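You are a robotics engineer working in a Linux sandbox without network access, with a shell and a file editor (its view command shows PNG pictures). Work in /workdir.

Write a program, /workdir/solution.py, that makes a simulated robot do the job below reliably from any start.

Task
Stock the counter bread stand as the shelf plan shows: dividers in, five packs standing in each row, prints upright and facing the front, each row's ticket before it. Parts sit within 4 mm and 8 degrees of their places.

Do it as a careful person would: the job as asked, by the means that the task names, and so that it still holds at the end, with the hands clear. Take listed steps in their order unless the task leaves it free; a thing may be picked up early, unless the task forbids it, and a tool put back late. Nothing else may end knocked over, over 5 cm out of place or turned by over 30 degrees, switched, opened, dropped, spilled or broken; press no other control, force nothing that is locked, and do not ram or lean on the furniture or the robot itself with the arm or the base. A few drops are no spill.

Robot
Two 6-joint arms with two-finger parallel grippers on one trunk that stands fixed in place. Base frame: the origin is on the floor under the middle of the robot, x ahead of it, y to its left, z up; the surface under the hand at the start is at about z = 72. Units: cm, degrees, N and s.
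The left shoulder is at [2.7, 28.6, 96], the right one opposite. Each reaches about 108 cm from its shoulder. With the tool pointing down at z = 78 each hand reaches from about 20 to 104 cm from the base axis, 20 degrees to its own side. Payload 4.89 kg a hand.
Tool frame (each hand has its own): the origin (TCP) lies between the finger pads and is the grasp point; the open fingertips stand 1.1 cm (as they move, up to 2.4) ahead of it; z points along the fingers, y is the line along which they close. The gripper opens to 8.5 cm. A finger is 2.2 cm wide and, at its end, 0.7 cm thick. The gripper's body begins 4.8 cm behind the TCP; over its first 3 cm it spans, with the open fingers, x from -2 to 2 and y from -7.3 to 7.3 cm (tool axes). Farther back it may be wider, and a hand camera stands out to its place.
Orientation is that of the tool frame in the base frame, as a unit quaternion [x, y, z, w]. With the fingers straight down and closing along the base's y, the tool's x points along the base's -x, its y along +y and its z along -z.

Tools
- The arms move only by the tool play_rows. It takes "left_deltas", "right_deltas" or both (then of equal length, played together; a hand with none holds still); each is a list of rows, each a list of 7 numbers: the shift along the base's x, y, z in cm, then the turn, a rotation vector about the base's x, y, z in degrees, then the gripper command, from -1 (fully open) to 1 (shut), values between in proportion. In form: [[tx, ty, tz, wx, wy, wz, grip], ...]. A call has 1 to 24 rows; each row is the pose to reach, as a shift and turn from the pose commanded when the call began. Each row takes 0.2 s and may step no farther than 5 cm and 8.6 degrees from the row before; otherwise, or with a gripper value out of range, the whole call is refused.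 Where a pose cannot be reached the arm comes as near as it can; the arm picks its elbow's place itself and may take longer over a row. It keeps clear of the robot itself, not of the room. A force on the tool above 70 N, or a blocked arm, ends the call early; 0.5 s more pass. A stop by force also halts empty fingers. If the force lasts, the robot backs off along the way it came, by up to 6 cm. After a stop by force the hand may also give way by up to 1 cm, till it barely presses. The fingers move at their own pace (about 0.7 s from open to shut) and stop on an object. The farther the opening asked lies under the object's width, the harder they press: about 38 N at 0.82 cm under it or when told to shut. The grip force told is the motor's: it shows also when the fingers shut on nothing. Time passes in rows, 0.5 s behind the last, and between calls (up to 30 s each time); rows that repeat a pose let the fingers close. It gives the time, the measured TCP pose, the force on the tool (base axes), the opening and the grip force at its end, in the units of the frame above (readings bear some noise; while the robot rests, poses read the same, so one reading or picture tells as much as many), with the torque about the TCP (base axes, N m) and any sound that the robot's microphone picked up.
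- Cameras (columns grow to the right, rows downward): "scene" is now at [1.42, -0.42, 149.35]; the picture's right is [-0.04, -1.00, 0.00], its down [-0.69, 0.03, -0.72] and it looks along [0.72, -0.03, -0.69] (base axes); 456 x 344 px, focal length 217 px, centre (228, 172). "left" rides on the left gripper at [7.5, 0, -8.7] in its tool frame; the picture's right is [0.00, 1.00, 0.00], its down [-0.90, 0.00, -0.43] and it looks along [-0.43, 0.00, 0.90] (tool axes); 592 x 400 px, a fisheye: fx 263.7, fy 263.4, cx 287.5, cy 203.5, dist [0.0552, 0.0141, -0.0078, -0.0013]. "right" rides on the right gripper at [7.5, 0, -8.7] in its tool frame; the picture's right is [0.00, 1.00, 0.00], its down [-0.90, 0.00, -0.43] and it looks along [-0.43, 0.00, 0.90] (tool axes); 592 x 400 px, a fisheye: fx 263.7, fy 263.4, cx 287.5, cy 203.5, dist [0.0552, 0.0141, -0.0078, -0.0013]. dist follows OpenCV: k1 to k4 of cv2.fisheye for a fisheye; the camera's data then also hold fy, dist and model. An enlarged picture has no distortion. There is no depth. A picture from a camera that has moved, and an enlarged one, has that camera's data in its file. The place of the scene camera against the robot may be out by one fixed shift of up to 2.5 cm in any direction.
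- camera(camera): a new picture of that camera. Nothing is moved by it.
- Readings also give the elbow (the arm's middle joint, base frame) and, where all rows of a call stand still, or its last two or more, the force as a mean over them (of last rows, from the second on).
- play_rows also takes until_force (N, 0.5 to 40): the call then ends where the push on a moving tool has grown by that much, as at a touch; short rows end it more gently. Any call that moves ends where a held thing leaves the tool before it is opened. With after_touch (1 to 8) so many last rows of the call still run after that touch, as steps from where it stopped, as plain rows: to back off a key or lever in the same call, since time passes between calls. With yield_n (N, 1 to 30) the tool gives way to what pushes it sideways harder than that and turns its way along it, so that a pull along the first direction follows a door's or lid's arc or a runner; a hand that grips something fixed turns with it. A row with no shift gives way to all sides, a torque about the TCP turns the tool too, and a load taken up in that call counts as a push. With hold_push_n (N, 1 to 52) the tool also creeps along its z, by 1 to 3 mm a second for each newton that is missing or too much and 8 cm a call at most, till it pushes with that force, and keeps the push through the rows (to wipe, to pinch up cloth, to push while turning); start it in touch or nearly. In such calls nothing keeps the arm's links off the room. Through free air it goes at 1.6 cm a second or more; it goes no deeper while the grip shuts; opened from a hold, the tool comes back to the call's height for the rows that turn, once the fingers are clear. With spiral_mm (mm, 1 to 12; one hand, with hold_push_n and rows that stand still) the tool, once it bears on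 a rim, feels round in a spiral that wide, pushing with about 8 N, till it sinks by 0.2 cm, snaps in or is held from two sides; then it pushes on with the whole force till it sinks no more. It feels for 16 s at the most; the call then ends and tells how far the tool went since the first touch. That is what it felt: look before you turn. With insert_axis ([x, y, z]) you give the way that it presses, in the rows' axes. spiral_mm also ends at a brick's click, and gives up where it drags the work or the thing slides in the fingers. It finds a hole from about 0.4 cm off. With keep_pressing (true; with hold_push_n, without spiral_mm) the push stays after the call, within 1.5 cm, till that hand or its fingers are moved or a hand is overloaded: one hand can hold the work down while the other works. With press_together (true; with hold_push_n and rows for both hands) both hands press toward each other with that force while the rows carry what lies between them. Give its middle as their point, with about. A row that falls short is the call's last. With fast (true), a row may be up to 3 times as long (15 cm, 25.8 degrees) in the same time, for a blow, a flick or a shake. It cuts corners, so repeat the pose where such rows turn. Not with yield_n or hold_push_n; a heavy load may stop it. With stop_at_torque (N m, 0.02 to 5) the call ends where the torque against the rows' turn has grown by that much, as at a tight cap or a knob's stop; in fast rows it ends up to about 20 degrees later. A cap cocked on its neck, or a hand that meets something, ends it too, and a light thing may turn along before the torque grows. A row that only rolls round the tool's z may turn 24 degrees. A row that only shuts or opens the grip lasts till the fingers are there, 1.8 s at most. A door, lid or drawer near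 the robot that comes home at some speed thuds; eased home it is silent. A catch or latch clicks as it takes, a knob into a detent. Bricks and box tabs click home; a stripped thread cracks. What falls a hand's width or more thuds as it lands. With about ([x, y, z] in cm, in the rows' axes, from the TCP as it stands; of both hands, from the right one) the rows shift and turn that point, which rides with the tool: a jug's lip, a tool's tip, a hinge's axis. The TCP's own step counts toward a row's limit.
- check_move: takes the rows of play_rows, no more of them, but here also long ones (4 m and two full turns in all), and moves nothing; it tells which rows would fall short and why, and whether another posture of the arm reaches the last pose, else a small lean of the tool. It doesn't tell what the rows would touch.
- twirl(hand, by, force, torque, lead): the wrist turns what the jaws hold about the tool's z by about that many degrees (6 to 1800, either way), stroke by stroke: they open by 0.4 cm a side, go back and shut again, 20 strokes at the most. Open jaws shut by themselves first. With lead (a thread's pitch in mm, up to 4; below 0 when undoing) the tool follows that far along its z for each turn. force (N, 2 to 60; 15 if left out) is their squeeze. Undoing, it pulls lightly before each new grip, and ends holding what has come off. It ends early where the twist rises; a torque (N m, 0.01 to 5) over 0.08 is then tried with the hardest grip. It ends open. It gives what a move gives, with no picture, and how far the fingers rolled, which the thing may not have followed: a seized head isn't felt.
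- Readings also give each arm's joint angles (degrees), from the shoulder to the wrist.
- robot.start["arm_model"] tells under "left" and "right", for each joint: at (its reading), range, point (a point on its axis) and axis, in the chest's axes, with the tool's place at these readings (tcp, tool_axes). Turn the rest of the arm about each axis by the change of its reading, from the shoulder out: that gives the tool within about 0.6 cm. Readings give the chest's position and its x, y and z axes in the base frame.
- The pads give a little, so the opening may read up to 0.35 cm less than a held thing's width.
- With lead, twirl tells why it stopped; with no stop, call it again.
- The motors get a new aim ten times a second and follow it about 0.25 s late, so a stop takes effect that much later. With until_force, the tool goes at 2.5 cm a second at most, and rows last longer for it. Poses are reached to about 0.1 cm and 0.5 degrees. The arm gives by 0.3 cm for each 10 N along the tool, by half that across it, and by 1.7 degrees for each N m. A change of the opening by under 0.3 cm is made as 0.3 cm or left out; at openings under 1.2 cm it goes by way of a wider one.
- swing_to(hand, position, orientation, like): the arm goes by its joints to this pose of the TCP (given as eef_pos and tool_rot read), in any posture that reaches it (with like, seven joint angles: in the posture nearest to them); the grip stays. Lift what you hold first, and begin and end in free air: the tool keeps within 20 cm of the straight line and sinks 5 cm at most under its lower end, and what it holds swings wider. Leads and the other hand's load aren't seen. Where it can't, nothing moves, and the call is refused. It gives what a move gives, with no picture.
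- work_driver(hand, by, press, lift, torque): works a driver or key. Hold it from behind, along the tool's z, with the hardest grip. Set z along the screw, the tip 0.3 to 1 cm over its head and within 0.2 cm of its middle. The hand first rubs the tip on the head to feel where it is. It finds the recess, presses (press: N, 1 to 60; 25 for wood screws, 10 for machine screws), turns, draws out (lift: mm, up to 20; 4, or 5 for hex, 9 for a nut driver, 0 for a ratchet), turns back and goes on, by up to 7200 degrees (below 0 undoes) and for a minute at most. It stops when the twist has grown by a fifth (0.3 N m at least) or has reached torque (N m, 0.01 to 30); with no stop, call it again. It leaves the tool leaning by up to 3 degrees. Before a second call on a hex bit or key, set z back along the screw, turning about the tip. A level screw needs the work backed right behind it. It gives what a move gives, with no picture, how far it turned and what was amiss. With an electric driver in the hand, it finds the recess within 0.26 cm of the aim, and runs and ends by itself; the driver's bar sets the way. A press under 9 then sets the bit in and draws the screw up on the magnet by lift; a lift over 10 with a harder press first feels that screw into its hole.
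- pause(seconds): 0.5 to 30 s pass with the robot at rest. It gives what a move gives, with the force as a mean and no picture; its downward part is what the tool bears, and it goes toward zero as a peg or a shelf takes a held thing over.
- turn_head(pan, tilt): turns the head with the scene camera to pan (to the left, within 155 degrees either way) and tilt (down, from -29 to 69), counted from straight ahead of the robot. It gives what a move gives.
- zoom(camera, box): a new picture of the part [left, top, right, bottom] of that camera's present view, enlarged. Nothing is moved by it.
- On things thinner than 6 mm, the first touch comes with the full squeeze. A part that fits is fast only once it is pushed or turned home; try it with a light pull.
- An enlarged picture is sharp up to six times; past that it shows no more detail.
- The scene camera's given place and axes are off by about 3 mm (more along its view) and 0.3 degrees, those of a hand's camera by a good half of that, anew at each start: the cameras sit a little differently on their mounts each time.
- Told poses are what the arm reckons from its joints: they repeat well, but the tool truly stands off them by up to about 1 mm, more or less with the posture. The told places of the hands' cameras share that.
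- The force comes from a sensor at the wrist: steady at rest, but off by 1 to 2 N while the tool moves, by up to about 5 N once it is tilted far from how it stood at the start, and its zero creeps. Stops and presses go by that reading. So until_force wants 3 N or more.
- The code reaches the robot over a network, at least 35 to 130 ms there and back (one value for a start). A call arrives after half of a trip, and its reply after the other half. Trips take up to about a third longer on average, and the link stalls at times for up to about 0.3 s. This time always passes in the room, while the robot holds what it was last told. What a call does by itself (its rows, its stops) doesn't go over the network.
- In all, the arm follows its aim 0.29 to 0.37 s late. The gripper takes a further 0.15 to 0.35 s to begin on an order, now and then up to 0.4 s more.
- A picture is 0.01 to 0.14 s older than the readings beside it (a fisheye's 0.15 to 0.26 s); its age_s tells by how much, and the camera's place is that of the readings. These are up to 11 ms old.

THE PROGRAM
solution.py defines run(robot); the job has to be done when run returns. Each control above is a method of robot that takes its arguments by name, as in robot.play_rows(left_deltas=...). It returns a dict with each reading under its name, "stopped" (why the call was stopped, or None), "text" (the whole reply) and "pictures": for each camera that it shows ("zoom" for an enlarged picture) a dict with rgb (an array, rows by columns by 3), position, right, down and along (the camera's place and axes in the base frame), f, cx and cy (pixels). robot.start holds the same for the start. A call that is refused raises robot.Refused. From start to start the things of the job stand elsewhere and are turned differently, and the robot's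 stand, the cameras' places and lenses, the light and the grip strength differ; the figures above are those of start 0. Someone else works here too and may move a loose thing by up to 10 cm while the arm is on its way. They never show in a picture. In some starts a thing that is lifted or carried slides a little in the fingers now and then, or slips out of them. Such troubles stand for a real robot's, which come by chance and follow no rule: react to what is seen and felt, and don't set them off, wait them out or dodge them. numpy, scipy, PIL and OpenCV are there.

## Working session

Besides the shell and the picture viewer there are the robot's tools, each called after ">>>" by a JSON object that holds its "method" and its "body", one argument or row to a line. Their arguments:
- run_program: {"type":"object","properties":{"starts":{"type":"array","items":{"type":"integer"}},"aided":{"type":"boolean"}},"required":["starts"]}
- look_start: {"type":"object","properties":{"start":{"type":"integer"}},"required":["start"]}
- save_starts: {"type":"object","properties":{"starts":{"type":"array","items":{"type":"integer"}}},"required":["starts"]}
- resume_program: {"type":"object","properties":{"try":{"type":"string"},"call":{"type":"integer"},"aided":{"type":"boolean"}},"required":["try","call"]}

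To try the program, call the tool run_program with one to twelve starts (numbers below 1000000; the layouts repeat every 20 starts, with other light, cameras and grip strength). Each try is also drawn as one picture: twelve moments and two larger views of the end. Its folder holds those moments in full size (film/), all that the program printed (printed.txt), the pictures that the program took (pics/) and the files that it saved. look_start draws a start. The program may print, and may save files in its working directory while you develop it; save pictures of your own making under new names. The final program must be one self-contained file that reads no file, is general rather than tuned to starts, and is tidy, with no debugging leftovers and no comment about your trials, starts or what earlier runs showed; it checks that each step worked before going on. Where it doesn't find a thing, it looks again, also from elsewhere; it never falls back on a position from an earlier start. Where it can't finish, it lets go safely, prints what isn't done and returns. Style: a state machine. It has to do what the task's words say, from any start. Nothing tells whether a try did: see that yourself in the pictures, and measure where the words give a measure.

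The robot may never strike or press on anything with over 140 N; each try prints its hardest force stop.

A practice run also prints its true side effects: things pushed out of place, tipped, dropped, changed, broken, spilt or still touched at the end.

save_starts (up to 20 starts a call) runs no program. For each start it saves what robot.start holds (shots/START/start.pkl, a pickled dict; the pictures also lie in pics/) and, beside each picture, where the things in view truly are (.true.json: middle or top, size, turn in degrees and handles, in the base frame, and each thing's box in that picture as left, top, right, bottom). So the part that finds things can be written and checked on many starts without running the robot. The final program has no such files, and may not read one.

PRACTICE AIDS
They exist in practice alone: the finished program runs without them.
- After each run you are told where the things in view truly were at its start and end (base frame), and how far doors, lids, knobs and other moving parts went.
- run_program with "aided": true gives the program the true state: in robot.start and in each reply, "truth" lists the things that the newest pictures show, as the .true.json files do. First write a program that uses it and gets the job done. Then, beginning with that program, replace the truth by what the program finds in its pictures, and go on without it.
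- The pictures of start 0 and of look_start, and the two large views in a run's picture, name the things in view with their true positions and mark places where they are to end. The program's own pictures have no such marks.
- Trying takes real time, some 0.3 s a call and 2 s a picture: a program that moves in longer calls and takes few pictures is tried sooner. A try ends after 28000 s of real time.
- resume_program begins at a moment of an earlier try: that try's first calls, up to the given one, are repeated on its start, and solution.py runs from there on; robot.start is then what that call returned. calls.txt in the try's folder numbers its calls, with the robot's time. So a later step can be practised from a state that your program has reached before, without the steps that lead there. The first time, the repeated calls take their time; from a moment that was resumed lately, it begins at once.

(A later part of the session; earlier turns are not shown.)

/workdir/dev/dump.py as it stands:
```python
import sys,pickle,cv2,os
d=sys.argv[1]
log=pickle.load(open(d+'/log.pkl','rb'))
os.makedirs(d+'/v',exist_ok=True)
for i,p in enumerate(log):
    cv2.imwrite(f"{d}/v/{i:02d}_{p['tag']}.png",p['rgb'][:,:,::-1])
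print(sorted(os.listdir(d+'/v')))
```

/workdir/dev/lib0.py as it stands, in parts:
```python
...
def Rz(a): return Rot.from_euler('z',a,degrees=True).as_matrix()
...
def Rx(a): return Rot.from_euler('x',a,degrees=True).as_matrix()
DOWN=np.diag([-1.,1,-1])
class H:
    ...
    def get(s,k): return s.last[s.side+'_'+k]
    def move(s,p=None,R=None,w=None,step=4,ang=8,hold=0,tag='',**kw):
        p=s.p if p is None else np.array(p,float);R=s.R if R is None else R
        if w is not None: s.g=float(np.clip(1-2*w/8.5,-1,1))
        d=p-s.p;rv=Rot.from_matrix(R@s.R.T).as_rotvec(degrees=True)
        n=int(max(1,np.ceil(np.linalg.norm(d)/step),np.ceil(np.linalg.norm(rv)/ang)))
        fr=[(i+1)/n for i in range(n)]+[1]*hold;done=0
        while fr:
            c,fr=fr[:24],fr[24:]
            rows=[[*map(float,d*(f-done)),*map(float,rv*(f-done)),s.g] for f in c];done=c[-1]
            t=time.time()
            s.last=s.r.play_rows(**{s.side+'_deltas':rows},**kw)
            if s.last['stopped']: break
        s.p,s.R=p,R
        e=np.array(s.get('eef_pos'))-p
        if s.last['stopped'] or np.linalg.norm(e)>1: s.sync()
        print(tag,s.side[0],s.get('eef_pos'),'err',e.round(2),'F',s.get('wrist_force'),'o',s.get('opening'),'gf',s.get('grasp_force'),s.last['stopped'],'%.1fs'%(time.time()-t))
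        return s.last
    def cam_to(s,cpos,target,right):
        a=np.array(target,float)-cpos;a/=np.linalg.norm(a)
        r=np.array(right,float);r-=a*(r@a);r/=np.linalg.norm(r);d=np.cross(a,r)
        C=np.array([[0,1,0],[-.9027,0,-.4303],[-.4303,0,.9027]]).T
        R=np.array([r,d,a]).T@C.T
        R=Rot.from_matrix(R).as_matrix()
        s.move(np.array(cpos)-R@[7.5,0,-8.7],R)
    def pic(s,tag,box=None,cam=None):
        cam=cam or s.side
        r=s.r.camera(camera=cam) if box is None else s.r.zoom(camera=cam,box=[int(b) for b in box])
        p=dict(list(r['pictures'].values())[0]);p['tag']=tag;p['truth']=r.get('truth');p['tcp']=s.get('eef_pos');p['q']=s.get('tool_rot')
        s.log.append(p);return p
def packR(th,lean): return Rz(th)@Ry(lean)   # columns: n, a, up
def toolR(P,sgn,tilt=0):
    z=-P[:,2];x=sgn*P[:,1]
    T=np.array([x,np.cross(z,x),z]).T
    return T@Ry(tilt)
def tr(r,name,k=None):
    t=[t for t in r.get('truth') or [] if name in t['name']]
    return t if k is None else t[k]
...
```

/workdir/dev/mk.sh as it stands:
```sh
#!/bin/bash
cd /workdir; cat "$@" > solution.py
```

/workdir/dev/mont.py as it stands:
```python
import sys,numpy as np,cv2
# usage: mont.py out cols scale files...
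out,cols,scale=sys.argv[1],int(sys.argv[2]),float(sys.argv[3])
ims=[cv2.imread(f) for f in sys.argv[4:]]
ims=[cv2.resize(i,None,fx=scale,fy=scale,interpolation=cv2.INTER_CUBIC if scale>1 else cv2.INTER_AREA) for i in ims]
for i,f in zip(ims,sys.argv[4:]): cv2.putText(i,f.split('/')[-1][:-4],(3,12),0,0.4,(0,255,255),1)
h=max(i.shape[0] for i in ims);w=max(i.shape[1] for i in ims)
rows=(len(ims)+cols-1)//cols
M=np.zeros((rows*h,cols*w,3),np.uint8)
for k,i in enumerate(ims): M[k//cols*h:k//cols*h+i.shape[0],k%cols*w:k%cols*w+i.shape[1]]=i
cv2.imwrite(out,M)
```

>>> {"method": "run_program", "body": {
  "starts": [12],
  "aided": true
}}

```text
start 12: the program ran to its end; ended at 41 s after 35 calls; force stops 0; side effects: none; picture: runs/005_start12/film.png
truly, at the start (base frame, cm): counter bread stand middle [76.5, 1.0, 76.0], turned -90.0 degrees; row divider middle [71.3, -41.3, 75.3], turned -108.0 degrees; row divider middle [70.2, -44.8, 75.3], turned -108.0 degrees; fresh soft roll pack middle [58.0, -26.3, 75.7], turned -96.0 degrees; fresh soft roll pack middle [63.2, -26.9, 75.7], turned -96.0 degrees; fresh soft roll pack middle [68.4, -27.4, 75.7], turned -96.0 degrees; fresh soft roll pack middle [73.5, -27.9, 75.7], turned -96.0 degrees; fresh soft roll pack middle [78.6, -28.4, 75.7], turned -97.0 degrees; soft roll ticket middle [86.6, -42.1, 75.0], turned -96.0 degrees; fresh milk roll pack middle [65.0, 42.2, 75.7], turned -72.0 degrees; fresh milk roll pack middle [69.9, 43.8, 75.7], turned -72.0 degrees; fresh milk roll pack middle [74.9, 45.4, 75.7], turned -72.0 degrees; fresh milk roll pack middle [79.8, 47.1, 75.7], turned -72.0 degrees; fresh milk roll pack middle [84.6, 48.7, 75.7], turned -72.0 degrees; milk roll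 ticket middle [88.2, -27.0, 75.0], turned -96.0 degrees; fresh bean roll pack middle [68.9, 30.3, 75.7], turned -72.0 degrees
truly, at the end (base frame, cm): counter bread stand middle [76.5, 1.0, 76.0], turned -90.0 degrees; row divider middle [71.3, -41.3, 75.3], turned -108.0 degrees; row divider middle [70.2, -44.8, 75.3], turned -108.0 degrees; fresh soft roll pack middle [58.3, -26.1, 75.6], turned -97.0 degrees; fresh soft roll pack middle [63.5, -26.6, 75.6], turned -96.0 degrees; fresh soft roll pack middle [68.7, -27.3, 75.6], turned -97.0 degrees; fresh soft roll pack middle [73.8, -27.9, 75.7], turned -97.0 degrees; fresh soft roll pack middle [78.8, -28.4, 75.7], turned -97.0 degrees; soft roll ticket middle [86.6, -42.1, 75.0], turned -96.0 degrees; fresh milk roll pack middle [65.0, 42.2, 75.7], turned -72.0 degrees; fresh milk roll pack middle [69.9, 43.8, 75.7], turned -72.0 degrees; fresh milk roll pack middle [74.9, 45.4, 75.7], turned -72.0 degrees; fresh milk roll pack middle [79.8, 47.1, 75.7], turned -72.0 degrees; fresh milk roll pack middle [84.6, 48.7, 75.7], turned -72.0 degrees; milk roll ticket middle [88.2, -27.0, 75.0], turned -96.0 degrees; fresh bean roll pack middle [68.9, 30.3, 75.7], turned -72.0 degrees
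e 1.8s
w3.00 r [58.43, -26.3, 77.36] err [-0.01  0.05  0.02] F [0.7, -0.2, 1.2] o 3.44 gf 14.1 None 1.7s
 r [60.54, -26.51, 85.37] err [-0.03  0.06  0.01] F [0.0, -0.5, -0.3] o 3.44 gf 14.6 None 2.3s
   TRUTH [([60.1, -26.5, 83.7], -97.0, 78), ([63.6, -26.8, 75.6], -97.0, 63), ([68.6, -27.4, 75.7], -96.0, 75), ([73.8, -27.9, 75.7], -96.0, 75), ([78.9, -28.4, 75.7], -97.0, 74)]
 r [58.42, -26.34, 77.46] err [-0.04  0.01  0.02] F [0.7, -0.2, 0.5] o 3.44 gf 14.6 None 1.8s
 r [58.44, -26.34, 77.5] err [-0.02  0.01  0.06] F [0.2, 0.1, 2.1] o 4.64 gf 0.1 None 1.7s
 r [60.32, -26.5, 84.42] err [0.   0.04 0.03] F [0.4, 0.1, 0.2] o 4.64 gf 0.0 None 1.0s
   TRUTH [([58.5, -26.4, 75.7], -96.0, 71), ([63.7, -26.8, 75.6], -97.0, 63), ([68.8, -27.4, 75.7], -96.0, 75), ([74.0, -27.9, 75.7], -96.0, 74), ([79.0, -28.4, 75.7], -97.0, 74)]
 r [65.37, -27.11, 84.48] err [0.   0.02 0.05] F [0.4, -0.1, 0.5] o 4.64 gf 0.1 None 0.9s
 r [63.67, -26.95, 77.75] err [ 0.06 -0.01  0.4 ] F [-0.6, -0.3, 10.4] o 4.61 gf 0.0 None 1.7s
w4.28 r [63.73, -26.93, 77.69] err [0.12 0.01 0.34] F [1.7, -0.4, 9.5] o 4.32 gf 0.7 None 2.2s
w3.96 r [63.69, -26.92, 77.72] err [0.08 0.02 0.37] F [1.7, 0.0, 9.8] o 3.96 gf 0.1 None 2.1s
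w3.64 r [63.74, -26.92, 77.73] err [0.13 0.02 0.38] F [1.5, -0.2, 9.4] o 3.67 gf 0.0 None 1.4s
w3.32 r [63.75, -26.91, 77.72] err [0.14 0.03 0.37] F [1.7, 0.2, 11.3] o 3.53 gf 4.2 None 2.4s
w3.00 r [63.73, -26.91, 77.73] err [0.12 0.03 0.38] F [1.8, 0.2, 11.3] o 3.44 gf 14.8 None 1.9s
w2.68 r [63.71, -26.91, 77.73] err [0.1  0.03 0.38] F [1.6, 0.2, 11.4] o 3.4 gf 26.7 None 2.1s
w2.36 r [63.76, -26.91, 77.73] err [0.15 0.03 0.38] F [0.8, 0.2, 11.7] o 3.4 gf 35.7 None 2.5s
shut r [63.76, -26.91, 77.73] err [0.15 0.03 0.38] F [0.9, 0.3, 11.9] o 3.4 gf 35.6 None 1.9s
 r [65.58, -27.08, 85.41] err [-0.03  0.07  0.01] F [0.5, 0.0, 0.1] o 3.4 gf 36.2 None 3.0s
   TRUTH [([58.3, -26.1, 75.6], -97.0, 63), ([65.0, -26.8, 83.4], -95.0, 71), ([68.6, -27.3, 75.7], -97.0, 67), ([73.7, -27.9, 75.7], -97.0, 72), ([78.8, -28.4, 75.7], -97.0, 72)]
 r [63.68, -26.93, 77.71] err [0.05 0.02 0.26] F [0.9, 0.1, 6.5] o 3.4 gf 35.6 None 2.3s
 r [63.67, -26.92, 77.71] err [0.04 0.03 0.26] F [0.5, 0.2, 0.9] o 4.55 gf 0.0 None 2.6s
 r [65.35, -27.09, 84.43] err [-0.02  0.04 -0.  ] F [0.5, -0.3, 0.2] o 4.55 gf 0.0 None 1.6s
   TRUTH [([58.3, -26.1, 75.6], -96.0, 64), ([63.5, -26.6, 75.6], -96.0, 63), ([68.7, -27.3, 75.6], -97.0, 66), ([73.8, -27.9, 75.7], -97.0, 72), ([78.8, -28.4, 75.7], -97.0, 72)]
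```

```bash
cd /workdir; head -8 runs/005_start12/printed.txt; python3 dev/dump.py runs/005_start12 >/dev/null; python3 dev/mont.py dev/m.png 3 0.8 runs/005_start12/v/0[123468]*
```

```text
 r [60.32, -26.47, 84.4] err [0.   0.07 0.01] F [0.6, 0.0, 0.4] o 4.64 gf 0.0 None 2.5s
 r [58.42, -26.27, 77.52] err [-0.02  0.08  0.18] F [0.3, 0.1, 5.2] o 4.64 gf 0.2 None 1.6s
w4.28 r [58.46, -26.32, 77.49] err [0.02 0.03 0.15] F [-0.8, 0.1, 6.8] o 4.32 gf 0.1 None 1.5s
w3.96 r [58.46, -26.32, 77.43] err [0.02 0.03 0.09] F [0.0, 0.1, 2.6] o 3.92 gf 0.0 None 2.3s
w3.64 r [58.43, -26.3, 77.35] err [-0.01  0.05  0.01] F [0.4, -0.1, 1.0] o 3.64 gf 0.1 None 2.3s
w3.32 r [58.43, -26.3, 77.35] err [-0.01  0.05  0.01] F [0.6, -0.1, 0.9] o 3.47 gf 4.2 None 1.8s
w3.00 r [58.43, -26.3, 77.36] err [-0.01  0.05  0.02] F [0.7, -0.2, 1.2] o 3.44 gf 14.1 None 1.7s
 r [60.54, -26.51, 85.37] err [-0.03  0.06  0.01] F [0.0, -0.5, -0.3] o 3.44 gf 14.6 None 2.3s
```

View /workdir/dev/m.png

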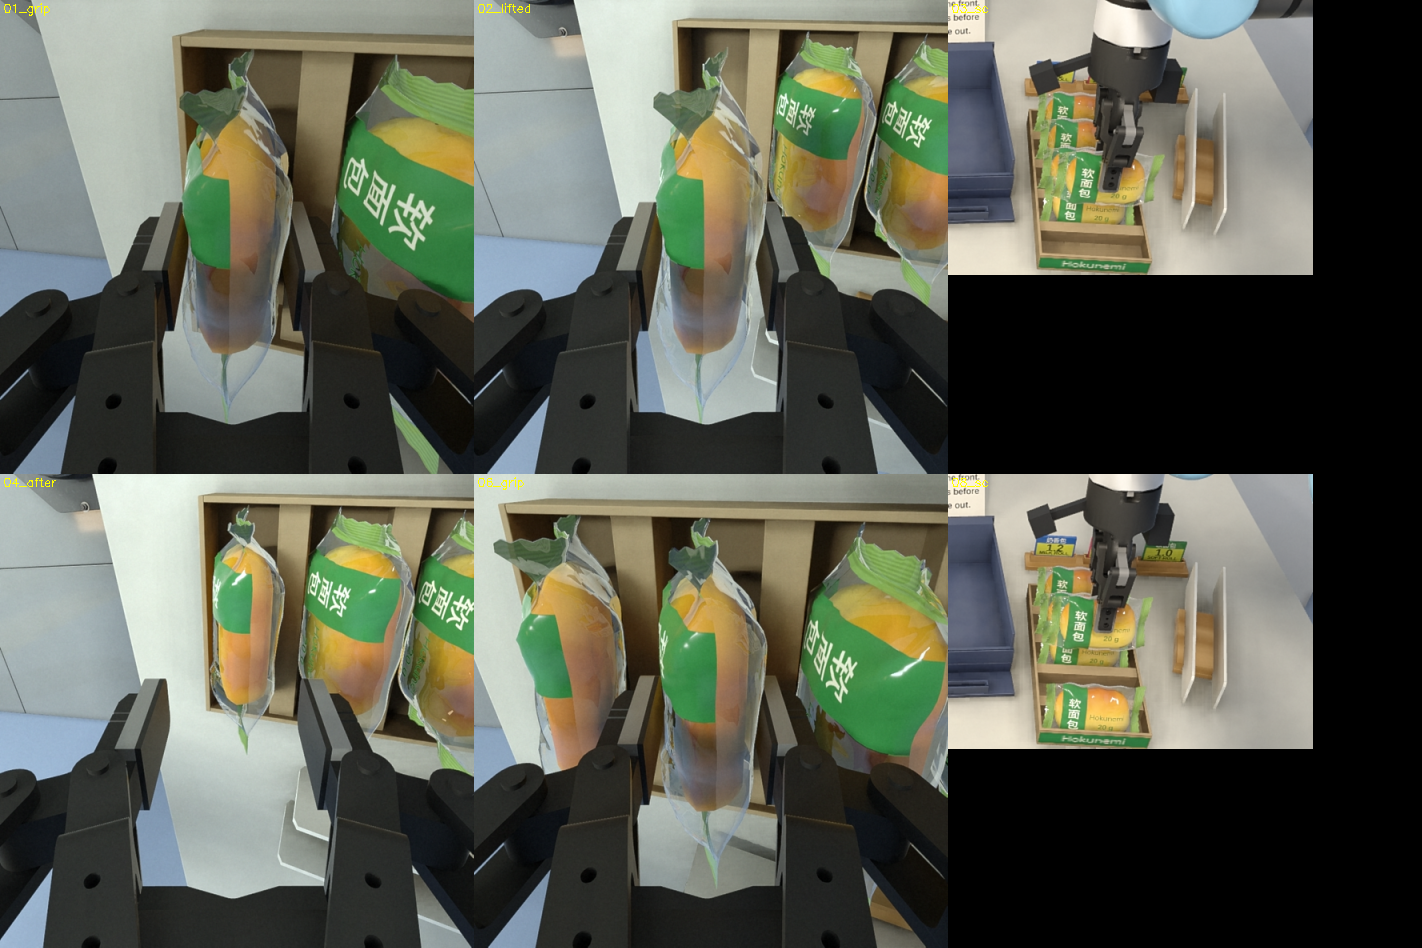

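```bash
cd /workdir && sed -i "s/^        print(tag,s.side\[0\]/        if tag or s.last['stopped'] or np.linalg.norm(e)>0.3: print(tag,s.side[0]/" dev/lib0.py && cat > dev/e3.py <<'E'
def run(robot):
    log=[];L=H(robot,'left',log);R=H(robot,'right',log)
    out=open('res.txt','w')
    def P_(*a): print(*a,file=out,flush=True)
    L.move([55,38,105])
    def pose(r,k=4):
        t=tr(r,'soft roll pack',k);return np.array(t['centre']),packR(t['yaw']+90,90-t['tilt']),t
    try:
        c,P,t=pose(robot.start)
        R.move(c+P[:,2]*9,toolR(P,1),w=4.2,hold=1)
        for a,hs in ((0,(0,0.7,1.4,2.0,2.5,2.9)),(-3.1,(0,1.4,2.5)),(-4.1,(0,1.4,2.5)),(-5.1,(0,1.4,2.5)),(-5.7,(0,2.5)),(-6.3,(0,2.5))):
            w=3.9
            R.move(c+P[:,2]*8+P[:,1]*a,w=4.2)
            for h in hs:
                c,P,t=pose(R.last)
                R.move(c+P[:,2]*(h+2.2)+P[:,1]*a,toolR(P,1),step=2)
                for i in range(14):
                    w-=0.35
                    R.move(w=max(w,0))
                    if R.get('grasp_force')>2 or w<0: break
                P_('a',a,'h',h,'w %.2f'%w,'o',R.get('opening'),'gf',R.get('grasp_force'),R.get('wrist_force'),pose(R.last)[2]['centre'],pose(R.last)[2]['yaw'],pose(R.last)[2]['tilt'])
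                w=R.get('opening')+0.1
                R.move(w=w+0.5)
            R.move(c+P[:,2]*8+P[:,1]*a,w=4.2)
        c,P,t=pose(R.last)
        R.move(c+P[:,2]*8,toolR(P,1));R.move(c+P[:,2]*1.5,step=2);R.move(w=2.7,hold=1);R.move(c+P[:,2]*12)
        spot=np.array([52,-5,72.])
        for lean,roll in ((0,0),(10,0),(20,0),(30,0),(45,0),(-10,0),(-20,0),(-30,0),(-45,0),(0,10),(0,25),(0,-10),(0,-25)):
            P=packR(0,lean)@Rx(roll)
            if lean==0 and roll==0: R.move(spot+[0,0,14],toolR(P,1))
            z0=3.9+abs(roll)*0.1
            R.move(spot+[0,0,z0+0.5]+P[:,2]*1.5,toolR(P,1))
            R.move(spot+[0,0,1.5]+P[:,2]*1.5,step=0.15,until_force=3)
            t=pose(R.last)[2]
            P_('lean',lean,'roll',roll,'cz by tcp %.2f'%(R.get('eef_pos')[2]-72-P[2,2]*1.5),R.get('wrist_force'),t['centre'],t['yaw'],t['tilt'],t['foot_top_z'])
            R.move(R.p+[0,0,2.5])
        for lean in (0,8,15):
            P=packR(0,lean)
            R.move(spot+[0,0,4.5]+P[:,2]*1.5,toolR(P,1))
            R.move(spot+[0,0,1.5]+P[:,2]*1.5,step=0.15,until_force=3);p=R.p.copy()
            R.move(w=5,hold=1);R.move(p+P[:,2]*7,step=1.5,hold=5)
            t=pose(R.last)[2];P_('released at',lean,t)
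            R.pic('rel',[150,100,426,376])
            if t['tilt']<60: break
            R.move(p,step=2);R.move(w=2.9,hold=1);R.move(p+[0,0,2])
    finally:
        pickle.dump(log,open('log.pkl','wb'))
E
dev/mk.sh dev/lib0.py dev/e3.py
```

```text
(no output)
```

>>> {"method": "run_program", "body": {
  "starts": [12],
  "aided": true
}}

```text
start 12: the program ran to its end; ended at 240 s after 172 calls; force stops 0; side effects: none; picture: runs/006_start12/film.png
truly, at the start (base frame, cm): counter bread stand middle [76.5, 1.0, 76.0], turned -90.0 degrees; row divider middle [71.3, -41.3, 75.3], turned -108.0 degrees; row divider middle [70.2, -44.8, 75.3], turned -108.0 degrees; fresh soft roll pack middle [58.0, -26.3, 75.7], turned -96.0 degrees; fresh soft roll pack middle [63.2, -26.9, 75.7], turned -96.0 degrees; fresh soft roll pack middle [68.4, -27.4, 75.7], turned -96.0 degrees; fresh soft roll pack middle [73.5, -27.9, 75.7], turned -96.0 degrees; fresh soft roll pack middle [78.6, -28.4, 75.7], turned -97.0 degrees; soft roll ticket middle [86.6, -42.1, 75.0], turned -96.0 degrees; fresh milk roll pack middle [65.0, 42.2, 75.7], turned -72.0 degrees; fresh milk roll pack middle [69.9, 43.8, 75.7], turned -72.0 degrees; fresh milk roll pack middle [74.9, 45.4, 75.7], turned -72.0 degrees; fresh milk roll pack middle [79.8, 47.1, 75.7], turned -72.0 degrees; fresh milk roll pack middle [84.6, 48.7, 75.7], turned -72.0 degrees; milk roll ticket middle [88.2, -27.0, 75.0], turned -96.0 degrees; fresh bean roll pack middle [68.9, 30.3, 75.7], turned -72.0 degrees
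truly, at the end (base frame, cm): counter bread stand middle [76.5, 1.0, 76.0], turned -90.0 degrees; row divider middle [71.3, -41.3, 75.3], turned -108.0 degrees; row divider middle [70.2, -44.8, 75.3], turned -108.0 degrees; fresh soft roll pack middle [56.8, -25.4, 75.6], turned -89.0 degrees; fresh soft roll pack middle [62.0, -25.1, 75.6], turned -89.0 degrees; fresh soft roll pack middle [67.2, -25.1, 75.6], turned -89.0 degrees; fresh soft roll pack middle [72.4, -24.9, 75.6], turned -89.0 degrees; fresh soft roll pack middle [55.3, -5.1, 73.8], turned -95.0 degrees; soft roll ticket middle [86.6, -42.1, 75.0], turned -96.0 degrees; fresh milk roll pack middle [65.0, 42.2, 75.7], turned -72.0 degrees; fresh milk roll pack middle [69.9, 43.8, 75.7], turned -72.0 degrees; fresh milk roll pack middle [74.9, 45.4, 75.7], turned -72.0 degrees; fresh milk roll pack middle [79.8, 47.1, 75.7], turned -72.0 degrees; fresh milk roll pack middle [84.6, 48.7, 75.7], turned -72.0 degrees; milk roll ticket middle [88.2, -27.0, 75.0], turned -96.0 degrees; fresh bean roll pack middle [68.9, 30.3, 75.7], turned -72.0 degrees
tool got 2.9s
 r [51.78, -4.96, 77.18] err [0.04 0.04 2.2 ] F [-0.5, 0.3, -0.2] o 3.4 gf 21.6 stopped in row 7 (right hand): the force on the tool changed by as much as was asked; the commanded pose now lies on the row's line, as far along as the tool got 2.0s
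 r [51.55, -4.99, 77.11] err [0.06 0.01 2.2 ] F [-0.9, 0.8, -0.8] o 3.4 gf 21.2 stopped in row 7 (right hand): the force on the tool changed by as much as was asked; the commanded pose now lies on the row's line, as far along as the tool got 2.1s
 r [51.18, -5.01, 76.88] err [-0.07 -0.01  2.08] F [-1.5, 1.0, -1.3] o 3.4 gf 21.8 stopped in row 9 (right hand): the force on the tool changed by as much as was asked; the commanded pose now lies on the row's line, as far along as the tool got 2.4s
 r [50.89, -4.96, 76.34] err [-0.05  0.04  1.78] F [-2.4, 0.7, -3.3] o 3.4 gf 21.4 stopped in row 11 (right hand): the force on the tool changed by as much as was asked; the commanded pose now lies on the row's line, as far along as the tool got 2.9s
 r [52.06, -5.28, 78.16] err [ 0.06 -0.02  3.18] F [-0.2, 0.3, 0.3] o 3.4 gf 21.1 stopped in row 7 (right hand): the force on the tool changed by as much as was asked; the commanded pose now lies on the row's line, as far along as the tool got 2.1s
 r [51.98, -5.67, 79.2] err [-0.02 -0.04  4.34] F [0.4, -0.1, 0.6] o 3.4 gf 21.3 stopped in row 10 (right hand): the force on the tool changed by as much as was asked; the commanded pose now lies on the row's line, as far along as the tool got 2.6s
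 r [51.92, -4.77, 76.95] err [-0.08 -0.03  1.97] F [-0.6, 0.4, -0.2] o 3.4 gf 20.9 stopped in row 16 (right hand): the force on the tool changed by as much as was asked; the commanded pose now lies on the row's line, as far along as the tool got 3.7s
 r [52.12, -4.31, 76.52] err [0.12 0.06 1.66] F [-1.1, 0.5, -1.0] o 3.4 gf 21.0 stopped in row 4 (right hand): the force on the tool changed by as much as was asked; the commanded pose now lies on the row's line, as far along as the tool got 1.7s
 r [51.95, -5.0, 77.1] err [-0.05  0.    2.1 ] F [0.2, 0.7, 0.8] o 3.4 gf 21.0 stopped in row 9 (right hand): the force on the tool changed by as much as was asked; the commanded pose now lies on the row's line, as far along as the tool got 2.7s
 r [52.18, -5.03, 77.09] err [-0.03 -0.03  2.1 ] F [0.3, -0.1, 0.6] o 3.4 gf 15.5 stopped in row 8 (right hand): the force on the tool changed by as much as was asked; the commanded pose now lies on the row's line, as far along as the tool got 2.6s
```

```bash
cd /workdir; cat runs/006_start12/res.txt
```

```text
a 0 h 0 w 3.20 o 3.44 gf 7.9 [0.4, -0.3, 0.9] [78.5, -28.4, 75.7] -97.0 76
a 0 h 0.7 w 3.19 o 3.4 gf 5.4 [0.1, -0.1, 0.6] [78.5, -28.4, 75.7] -97.0 76
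a 0 h 1.4 w 2.80 o 3.08 gf 9.6 [0.4, 0.2, 0.1] [78.5, -28.4, 75.7] -94.0 74
a 0 h 2.0 w 2.48 o 2.81 gf 10.7 [0.4, -0.1, 0.1] [78.6, -28.4, 75.7] -95.0 72
a 0 h 2.5 w 1.51 o 1.6 gf 2.3 [2.3, -0.4, 8.0] [78.4, -28.2, 75.6] -97.0 67
a 0 h 2.9 w 1.00 o 0.76 gf 2.9 [1.5, -0.4, 6.9] [78.5, -28.1, 75.6] -97.0 66
a -3.1 h 0 w 3.20 o 3.53 gf 11.1 [0.8, 0.2, 1.3] [78.4, -28.1, 75.7] -97.0 69
a -3.1 h 1.4 w 2.93 o 3.08 gf 3.5 [0.5, -0.5, 1.0] [78.3, -28.1, 75.7] -97.0 69
a -3.1 h 2.5 w 1.43 o 1.48 gf 2.1 [2.4, -0.4, 6.5] [78.3, -28.1, 75.6] -97.0 69
a -4.1 h 0 w 3.20 o 3.47 gf 8.4 [1.0, -0.6, 0.9] [78.3, -28.1, 75.7] -97.0 69
a -4.1 h 1.4 w 2.87 o 3.04 gf 3.5 [0.8, -0.4, 0.3] [78.3, -28.1, 75.7] -97.0 68
a -4.1 h 2.5 w 1.04 o 1.04 gf 2.1 [3.2, 1.3, 8.5] [78.2, -28.1, 75.6] -97.0 69
a -5.1 h 0 w 2.15 o 2.16 gf 2.2 [1.4, -0.9, 1.6] [78.0, -27.7, 75.7] -96.0 67
a -5.1 h 1.4 w 1.91 o 1.01 gf 3.0 [0.4, -0.9, 2.7] [77.8, -26.5, 75.6] -93.0 67
a -5.1 h 2.5 w 0.76 o 1.31 gf 20.3 [0.7, -0.5, 0.7] [77.8, -26.0, 75.7] -92.0 68
a -5.7 h 0 w 0.05 o 0.0 gf 27.0 [0.3, -0.8, 1.2] [77.4, -24.8, 75.7] -91.0 70
a -5.7 h 2.5 w -0.25 o 0.0 gf 27.0 [1.1, -5.8, 1.3] [77.4, -24.1, 76.3] -89.0 68
a -6.3 h 0 w 0.75 o 1.04 gf 9.9 [0.4, -2.6, 1.4] [77.3, -24.3, 75.7] -89.0 68
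a -6.3 h 2.5 w 0.44 o 0.68 gf 9.3 [0.7, -1.8, 1.6] [77.3, -24.3, 75.7] -89.0 68
lean 0 roll 0 cz by tcp 3.67 [0.2, 0.4, 0.6] [52.0, -5.0, 75.3] -89.0 86 [71.9, 78.8]
lean 10 roll 0 cz by tcp 3.64 [0.2, 0.0, 1.3] [51.8, -5.1, 75.3] -89.0 77 [71.7, 79.0]
lean 20 roll 0 cz by tcp 3.53 [0.5, -0.4, 0.7] [51.8, -5.0, 75.2] -89.0 66 [71.5, 79.0]
lean 30 roll 0 cz by tcp 3.38 [0.7, -0.5, 1.2] [51.8, -5.1, 75.1] -89.0 57 [71.4, 78.9]
lean 45 roll 0 cz by tcp 3.01 [0.7, -1.8, 1.3] [51.7, -5.0, 74.8] -89.0 42 [71.2, 78.5]
lean -10 roll 0 cz by tcp 3.70 [-0.5, 0.3, -0.2] [52.1, -5.0, 75.3] -89.0 97 [71.8, 78.9]
lean -20 roll 0 cz by tcp 3.70 [-0.9, 0.8, -0.8] [52.2, -5.0, 75.4] -89.0 107 [71.6, 79.1]
lean -30 roll 0 cz by tcp 3.58 [-1.5, 1.0, -1.3] [52.1, -5.0, 75.3] -89.0 117 [71.4, 79.1]
lean -45 roll 0 cz by tcp 3.28 [-2.4, 0.7, -3.3] [52.2, -5.0, 75.0] -89.0 132 [71.3, 78.7]
lean 0 roll 10 cz by tcp 4.68 [-0.2, 0.3, 0.3] [52.0, -5.0, 76.4] -89.0 87 [71.9, 80.8]
lean 0 roll 25 cz by tcp 5.84 [0.4, -0.1, 0.6] [52.0, -4.9, 77.5] -89.0 88 [71.9, 83.1]
lean 0 roll -10 cz by tcp 3.47 [-0.6, 0.4, -0.2] [51.9, -5.1, 75.3] -89.0 88 [71.9, 78.7]
lean 0 roll -25 cz by tcp 3.16 [-1.1, 0.5, -1.0] [52.1, -5.0, 75.3] -89.0 88 [71.9, 78.7]
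released at 0 {'name': 'fresh soft roll pack', 'centre': [51.8, -5.1, 75.3], 'size': [11.7, 6.6, 3.6], 'yaw': -89.0, 'tilt': 91, 'foot_top_z': [71.9, 78.7]}
released at 8 {'name': 'fresh soft roll pack', 'centre': [55.3, -5.1, 73.8], 'size': [11.7, 6.6, 3.6], 'yaw': -95.0, 'tilt': 1, 'foot_top_z': [71.8, 75.7]}
```

```bash
cd /workdir && python3 -c "
import pickle,collections
for i,p in enumerate(pickle.load(open('runs/004_start12/log.pkl','rb'))):
    print(i,p['tag'],dict(collections.Counter(t['name'].replace('fresh ','').replace(' roll','') for t in p['truth'])))
" | sed -n '1p;4p;15,22p'
cat > dev/kin.py <<'E'
import numpy as np,pickle
from scipy.spatial.transform import Rotation as Rot
d=pickle.load(open('/workdir/shots/0/start.pkl','rb'))
for side in ('left','right'):
    m=d['arm_model'][side]
    idx=[0,1,3,4,5,6]
    P=np.array(m['point'])[idx];A=np.array(m['axis'])[idx];q=np.array(m['at'])[idx]
    R=np.eye(3);t=np.zeros(3)
    print(side)
    for p,a,dq in zip(P,A,-q):
        print((R@p+t).round(1),(R@a).round(2))
        r=Rot.from_rotvec(a*dq,degrees=True).as_matrix();t=R@(p-r@p)+t;R=R@r
    print((R@m['tcp']+t).round(1),(R@np.array(m['tool_axes']).T).round(2).tolist())
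E
python3 dev/kin.py
```

```text
0 top {'counter bread stand': 1, 'row divider': 2, 'soft pack': 5, 'soft ticket': 1, 'milk pack': 5, 'milk ticket': 1, 'bean pack': 1}
3 frontslot110 {'counter bread stand': 1, 'row divider': 2, 'soft pack': 5, 'soft ticket': 1, 'milk pack': 5, 'milk ticket': 1, 'bean pack': 1}
14 div {'counter bread stand': 1, 'row divider': 2, 'soft pack': 5, 'soft ticket': 1, 'milk pack': 5, 'milk ticket': 1, 'bean pack': 1}
15 div330 {'counter bread stand': 1, 'row divider': 2, 'soft pack': 5, 'soft ticket': 1, 'milk pack': 5, 'milk ticket': 1, 'bean pack': 1}
16 tick {'counter bread stand': 1, 'row divider': 2, 'soft pack': 5, 'soft ticket': 1, 'milk pack': 5, 'milk ticket': 1, 'bean pack': 1}
17 tick280 {'counter bread stand': 1, 'row divider': 2, 'soft pack': 5, 'soft ticket': 1, 'milk pack': 5, 'milk ticket': 1, 'bean pack': 1}
18 cartonL {'counter bread stand': 1, 'row divider': 2, 'soft pack': 5, 'soft ticket': 1, 'milk pack': 5, 'milk ticket': 1, 'bean pack': 1}
19 cartonL330 {'counter bread stand': 1, 'row divider': 2, 'soft pack': 5, 'soft ticket': 1, 'milk pack': 5, 'milk ticket': 1, 'bean pack': 1}
20 cartonLside {'counter bread stand': 1, 'row divider': 2, 'soft pack': 5, 'soft ticket': 1, 'milk pack': 5, 'milk ticket': 1, 'bean pack': 1}
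21 cartonLside330 {'counter bread stand': 1, 'row divider': 2, 'soft pack': 5, 'soft ticket': 1, 'milk pack': 5, 'milk ticket': 1, 'bean pack': 1}
left
[ 6. 42.  0.] [ 0.  0. -1.]
[ 6.  28.2  0. ] [0. 1. 0.]
[ 6.  41.3 42.5] [ 0.  1. -0.]
[ 6.  41.3 81.7] [-0. -1. -0.]
[ 6.  28.6 81.7] [ 1. -0. -0.]
[16.  18.6 81.7] [ 0.  1. -0.]
[16.   4.4 81.7] [[-1.0, -0.0, -0.0], [0.0, -0.0, -1.0], [0.0, -1.0, 0.0]]
right
[  6. -42.   0.] [0. 0. 1.]
[  6.  -28.2   0. ] [-0.  1.  0.]
[  6.  -41.3  42.5] [-0.  1. -0.]
[  6.  -41.3  81.7] [ 0. -1. -0.]
[  6.  -28.6  81.7] [-1. -0.  0.]
[ 16.  -18.6  81.7] [-0.  1.  0.]
[16.  -4.4 81.7] [[-1.0, -0.0, -0.0], [-0.0, -0.0, 1.0], [-0.0, 1.0, 0.0]]
```

```bash
cd /workdir && cat > dev/e4.py <<'E'
def run(robot):
    log=[];L=H(robot,'left',log);R=H(robot,'right',log)
    try:
        R.move([55,-12,92],DOWN)
        L.move([55,25,104],Rz(-90)@DOWN)
        L.cam_to(np.array([55,25,99.]),[55,-12,98],[1,0,0]);L.move(hold=1)
        for w in (3.5,0.3):
            R.move(w=w,hold=1);L.pic('w%.1f'%w,[208,123,368,283]);log[-1]['rt']=R.get('eef_pos'),R.last['right_opening']
        R.move(R=Rz(90)@DOWN,w=3.5,hold=1);L.pic('side',[208,123,368,283]);log[-1]['rt']=R.get('eef_pos'),R.last['right_opening']
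        L.pic('wide',[30,0,560,400]);print({k:v for k,v in log[-1].items() if k not in('rgb','truth')})
        L.pic('corner',[350,0,560,150]);print({k:v for k,v in log[-1].items() if k not in('rgb','truth')})
        L.pic('big',[88,0,488,400]);print({k:v for k,v in log[-1].items() if k not in('rgb','truth')})
        R.move([85,-30,86]);
        for x in (95,96,96.5,97,98):
            R.move([x,-30,84],hold=1,tag='reach');print(R.get('joint angles'),R.get('tool_rot'))
        print(R.last['text'][-400:])
        print(robot.check_move(right_deltas=[[5,0,0,0,0,0,0]]))
    finally:
        pickle.dump(log,open('log.pkl','wb'))
E
dev/mk.sh dev/lib0.py dev/e4.py
```

```text
(no output)
```

>>> {"method": "run_program", "body": {
  "starts": [12]
}}

```text
start 12: the program ran to its end; ended at 25 s after 20 calls; force stops 0; side effects: none; picture: runs/007_start12/film.png
truly, at the start (base frame, cm): counter bread stand middle [76.5, 1.0, 76.0], turned -90.0 degrees; row divider middle [71.3, -41.3, 75.3], turned -108.0 degrees; row divider middle [70.2, -44.8, 75.3], turned -108.0 degrees; fresh soft roll pack middle [58.0, -26.3, 75.7], turned -96.0 degrees; fresh soft roll pack middle [63.2, -26.9, 75.7], turned -96.0 degrees; fresh soft roll pack middle [68.4, -27.4, 75.7], turned -96.0 degrees; fresh soft roll pack middle [73.5, -27.9, 75.7], turned -96.0 degrees; fresh soft roll pack middle [78.6, -28.4, 75.7], turned -97.0 degrees; soft roll ticket middle [86.6, -42.1, 75.0], turned -96.0 degrees; fresh milk roll pack middle [65.0, 42.2, 75.7], turned -72.0 degrees; fresh milk roll pack middle [69.9, 43.8, 75.7], turned -72.0 degrees; fresh milk roll pack middle [74.9, 45.4, 75.7], turned -72.0 degrees; fresh milk roll pack middle [79.8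, 47.1, 75.7], turned -72.0 degrees; fresh milk roll pack middle [84.6, 48.7, 75.7], turned -72.0 degrees; milk roll ticket middle [88.2, -27.0, 75.0], turned -96.0 degrees; fresh bean roll pack middle [68.9, 30.3, 75.7], turned -72.0 degrees
truly, at the end (base frame, cm): counter bread stand middle [76.5, 1.0, 76.0], turned -90.0 degrees; row divider middle [71.3, -41.3, 75.3], turned -108.0 degrees; row divider middle [70.2, -44.8, 75.3], turned -108.0 degrees; fresh soft roll pack middle [58.0, -26.3, 75.7], turned -96.0 degrees; fresh soft roll pack middle [63.2, -26.9, 75.7], turned -96.0 degrees; fresh soft roll pack middle [68.4, -27.4, 75.7], turned -96.0 degrees; fresh soft roll pack middle [73.5, -27.9, 75.7], turned -96.0 degrees; fresh soft roll pack middle [78.6, -28.4, 75.7], turned -97.0 degrees; soft roll ticket middle [86.6, -42.1, 75.0], turned -96.0 degrees; fresh milk roll pack middle [65.0, 42.2, 75.7], turned -72.0 degrees; fresh milk roll pack middle [69.9, 43.8, 75.7], turned -72.0 degrees; fresh milk roll pack middle [74.9, 45.4, 75.7], turned -72.0 degrees; fresh milk roll pack middle [79.8, 47.1, 75.7], turned -72.0 degrees; fresh milk roll pack middle [84.6, 48.7, 75.7], turned -72.0 degrees; milk roll ticket middle [88.2, -27.0, 75.0], turned -96.0 degrees; fresh bean roll pack middle [68.9, 30.3, 75.7], turned -72.0 degrees
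 0.202, 'tag': 'wide', 'tcp': [55.0, 13.83, 101.74], 'q': [0.602, 0.605, -0.369, 0.368]}
{'position': array([55.02, 25.05, 99.13]), 'right': array([ 1.    ,  0.0029, -0.0052]), 'down': array([ 0.0052, -0.03  ,  0.9995]), 'along': array([ 0.0027, -0.9995, -0.03  ]), 'f': 305.8, 'cx': -64.1, 'cy': 655.7, 'age_s': 0.195, 'tag': 'corner', 'tcp': [55.0, 13.83, 101.74], 'q': [0.602, 0.605, -0.369, 0.368]}
{'position': array([55.02, 25.05, 99.13]), 'right': array([ 1.    ,  0.0029, -0.0051]), 'down': array([ 0.0052, -0.03  ,  0.9995]), 'along': array([ 0.0027, -0.9995, -0.03  ]), 'f': 260.0, 'cx': 294.7, 'cy': 303.6, 'age_s': 0.189, 'tag': 'big', 'tcp': [55.0, 13.83, 101.74], 'q': [0.602, 0.605, -0.369, 0.368]}
reach r [95.01, -29.96, 83.93] err [ 0.01  0.04 -0.07] F [-0.2, 0.5, -0.1] o 3.47 gf 0.1 None 1.1s
[-0.9, 69.5, 0.0, 24.5, 93.7, 90.0, -90.8] [-0.707, 0.708, 0.001, -0.001]
reach r [96.02, -29.98, 84.03] err [0.02 0.02 0.03] F [-0.3, 0.4, -0.2] o 3.47 gf 0.1 None 0.8s
[-0.9, 73.1, 0.0, 16.9, 89.9, 90.0, -90.8] [-0.706, 0.708, 0.0, -0.001]
reach r [96.51, -30.0, 84.05] err [0.01 0.   0.05] F [-0.2, 0.4, -0.1] o 3.47 gf 0.1 None 0.9s
[-0.9, 75.9, 0.0, 11.4, 87.1, 90.0, -90.8] [-0.706, 0.708, 0.0, -0.001]
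reach r [96.95, -30.0, 83.99] err [-0.05  0.   -0.01] F [-0.4, 0.4, -0.1] o 3.47 gf 0.1 None 0.8s
[-0.9, 80.4, 0.0, 2.1, 82.5, 90.0, -90.8] [-0.706, 0.708, 0.0, 0.0]
reach r [96.95, -30.0, 84.0] err [-1.05  0.    0.  ] F [-0.2, 0.5, -0.1] o 3.47 gf 0.0 None 0.7s
[-0.9, 80.4, 0.0, 2.1, 82.5, 90.0, -90.8] [-0.706, 0.708, 0.0, 0.0]
2.1, 82.5, 90.0, -90.8]
right_elbow: [47.9, -42.01, 103.1]
right hand out of reach, approached as far as the arm can: row 1 (row 1: joint 3 at its end (1 is at the shoulder); short by 1.0 cm and 0.0 degrees)
right joints allow a turn about the tool's z of: [260.0, -80.0]
chest position: [-0.01, 0.0, 95.99]
chest axes: [[1.0, 0.0, 0.0], [0.0, 1.0, 0.0], [0.0, 0.0, 1.0]]
head pan, tilt: [-1.6, 46.0]
{'stopped': None, 'text': 'right hand would fall short: row 1 (row 1: joint 3 at its end (1 is at the shoulder); short by 4.9 cm and 0.0 degrees; no clear posture reaches the last pose from here; it does with the tool turned by [0.0, -30.0, 0.0] degrees about the base axes)', 'right hand would fall short': 'row 1 (row 1: joint 3 at its end (1 is at the shoulder); short by 4.9 cm and 0.0 degrees; no clear posture reaches the last pose from here; it does with the tool turned by [0.0, -30.0, 0.0] degrees about the base axes)', 'pictures': {}}
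```

```bash
cd /workdir && head -c 2200 runs/007_start12/printed.txt; cat > dev/t4.py <<'E'
import pickle,numpy as np,cv2
log=pickle.load(open('runs/007_start12/log.pkl','rb'))
ims=[]
for p in log[:6]:
    im=p['rgb'][::-1,::-1,::-1].copy()
    if 'rt' in p:
        im=(255*(im/255.)**0.6).astype(np.uint8)
        t=np.array(p['rt'][0])
        def pr(y,z):
            d=t+[0,y,z]-p['position'];return (int(round(591.5-(p['cx']+p['f']*(d@p['right'])/(d@p['along'])))),int(round(591.5-(p['cy']+p['f']*(d@p['down'])/(d@p['along'])))))
        for y in range(-10,11):
            for z in range(-3,18):
                cv2.circle(im,pr(y,z),2 if y%5==0 and z%5==0 else 1,(0,0,255) if y==0 or z==0 else (0,255,255),-1)
    ims.append(cv2.resize(im,(592,592)))
cv2.imwrite('dev/m.png',np.vstack([np.hstack(ims[:3]),np.hstack([cv2.resize(np.hstack(ims[3:]),None,fx=.5,fy=.5),np.zeros((296,888,3),np.uint8)])]))
E
python3 dev/t4.py
```

```text
{'position': array([55.02, 25.05, 99.13]), 'right': array([ 1.    ,  0.0029, -0.0052]), 'down': array([ 0.0052, -0.03  ,  0.9995]), 'along': array([ 0.0027, -0.9995, -0.03  ]), 'f': 138.0, 'cx': 295.8, 'cy': 295.8, 'age_s': 0.202, 'tag': 'wide', 'tcp': [55.0, 13.83, 101.74], 'q': [0.602, 0.605, -0.369, 0.368]}
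{'position': array([55.02, 25.05, 99.13]), 'right': array([ 1.    ,  0.0029, -0.0052]), 'down': array([ 0.0052, -0.03  ,  0.9995]), 'along': array([ 0.0027, -0.9995, -0.03  ]), 'f': 305.8, 'cx': -64.1, 'cy': 655.7, 'age_s': 0.195, 'tag': 'corner', 'tcp': [55.0, 13.83, 101.74], 'q': [0.602, 0.605, -0.369, 0.368]}
{'position': array([55.02, 25.05, 99.13]), 'right': array([ 1.    ,  0.0029, -0.0051]), 'down': array([ 0.0052, -0.03  ,  0.9995]), 'along': array([ 0.0027, -0.9995, -0.03  ]), 'f': 260.0, 'cx': 294.7, 'cy': 303.6, 'age_s': 0.189, 'tag': 'big', 'tcp': [55.0, 13.83, 101.74], 'q': [0.602, 0.605, -0.369, 0.368]}
reach r [95.01, -29.96, 83.93] err [ 0.01  0.04 -0.07] F [-0.2, 0.5, -0.1] o 3.47 gf 0.1 None 1.1s
[-0.9, 69.5, 0.0, 24.5, 93.7, 90.0, -90.8] [-0.707, 0.708, 0.001, -0.001]
reach r [96.02, -29.98, 84.03] err [0.02 0.02 0.03] F [-0.3, 0.4, -0.2] o 3.47 gf 0.1 None 0.8s
[-0.9, 73.1, 0.0, 16.9, 89.9, 90.0, -90.8] [-0.706, 0.708, 0.0, -0.001]
reach r [96.51, -30.0, 84.05] err [0.01 0.   0.05] F [-0.2, 0.4, -0.1] o 3.47 gf 0.1 None 0.9s
[-0.9, 75.9, 0.0, 11.4, 87.1, 90.0, -90.8] [-0.706, 0.708, 0.0, -0.001]
reach r [96.95, -30.0, 83.99] err [-0.05  0.   -0.01] F [-0.4, 0.4, -0.1] o 3.47 gf 0.1 None 0.8s
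[-0.9, 80.4, 0.0, 2.1, 82.5, 90.0, -90.8] [-0.706, 0.708, 0.0, 0.0]
reach r [96.95, -30.0, 84.0] err [-1.05  0.    0.  ] F [-0.2, 0.5, -0.1] o 3.47 gf 0.0 None 0.7s
[-0.9, 80.4, 0.0, 2.1, 82.5, 90.0, -90.8] [-0.706, 0.708, 0.0, 0.0]
2.1, 82.5, 90.0, -90.8]
right_elbow: [47.9, -42.01, 103.1]
right hand out of reach, approached as far as the arm can: row 1 (row 1: joint 3 at its end (1 is at the shoulder); short by 1.0 cm and 0.0 degrees)
right joints allow a turn about the tool's z of: [260.0, -80.0]
chest position: [-0.01, 0.0, 95.99]
chest axes: [[1.0, 0.0, 0.0], [0.0, 1.0, 0.0], [0.0, 0.0, 1.0]]
head pan, tilt: [-1.6, 46.0]
{'stopped': None, 'text
```

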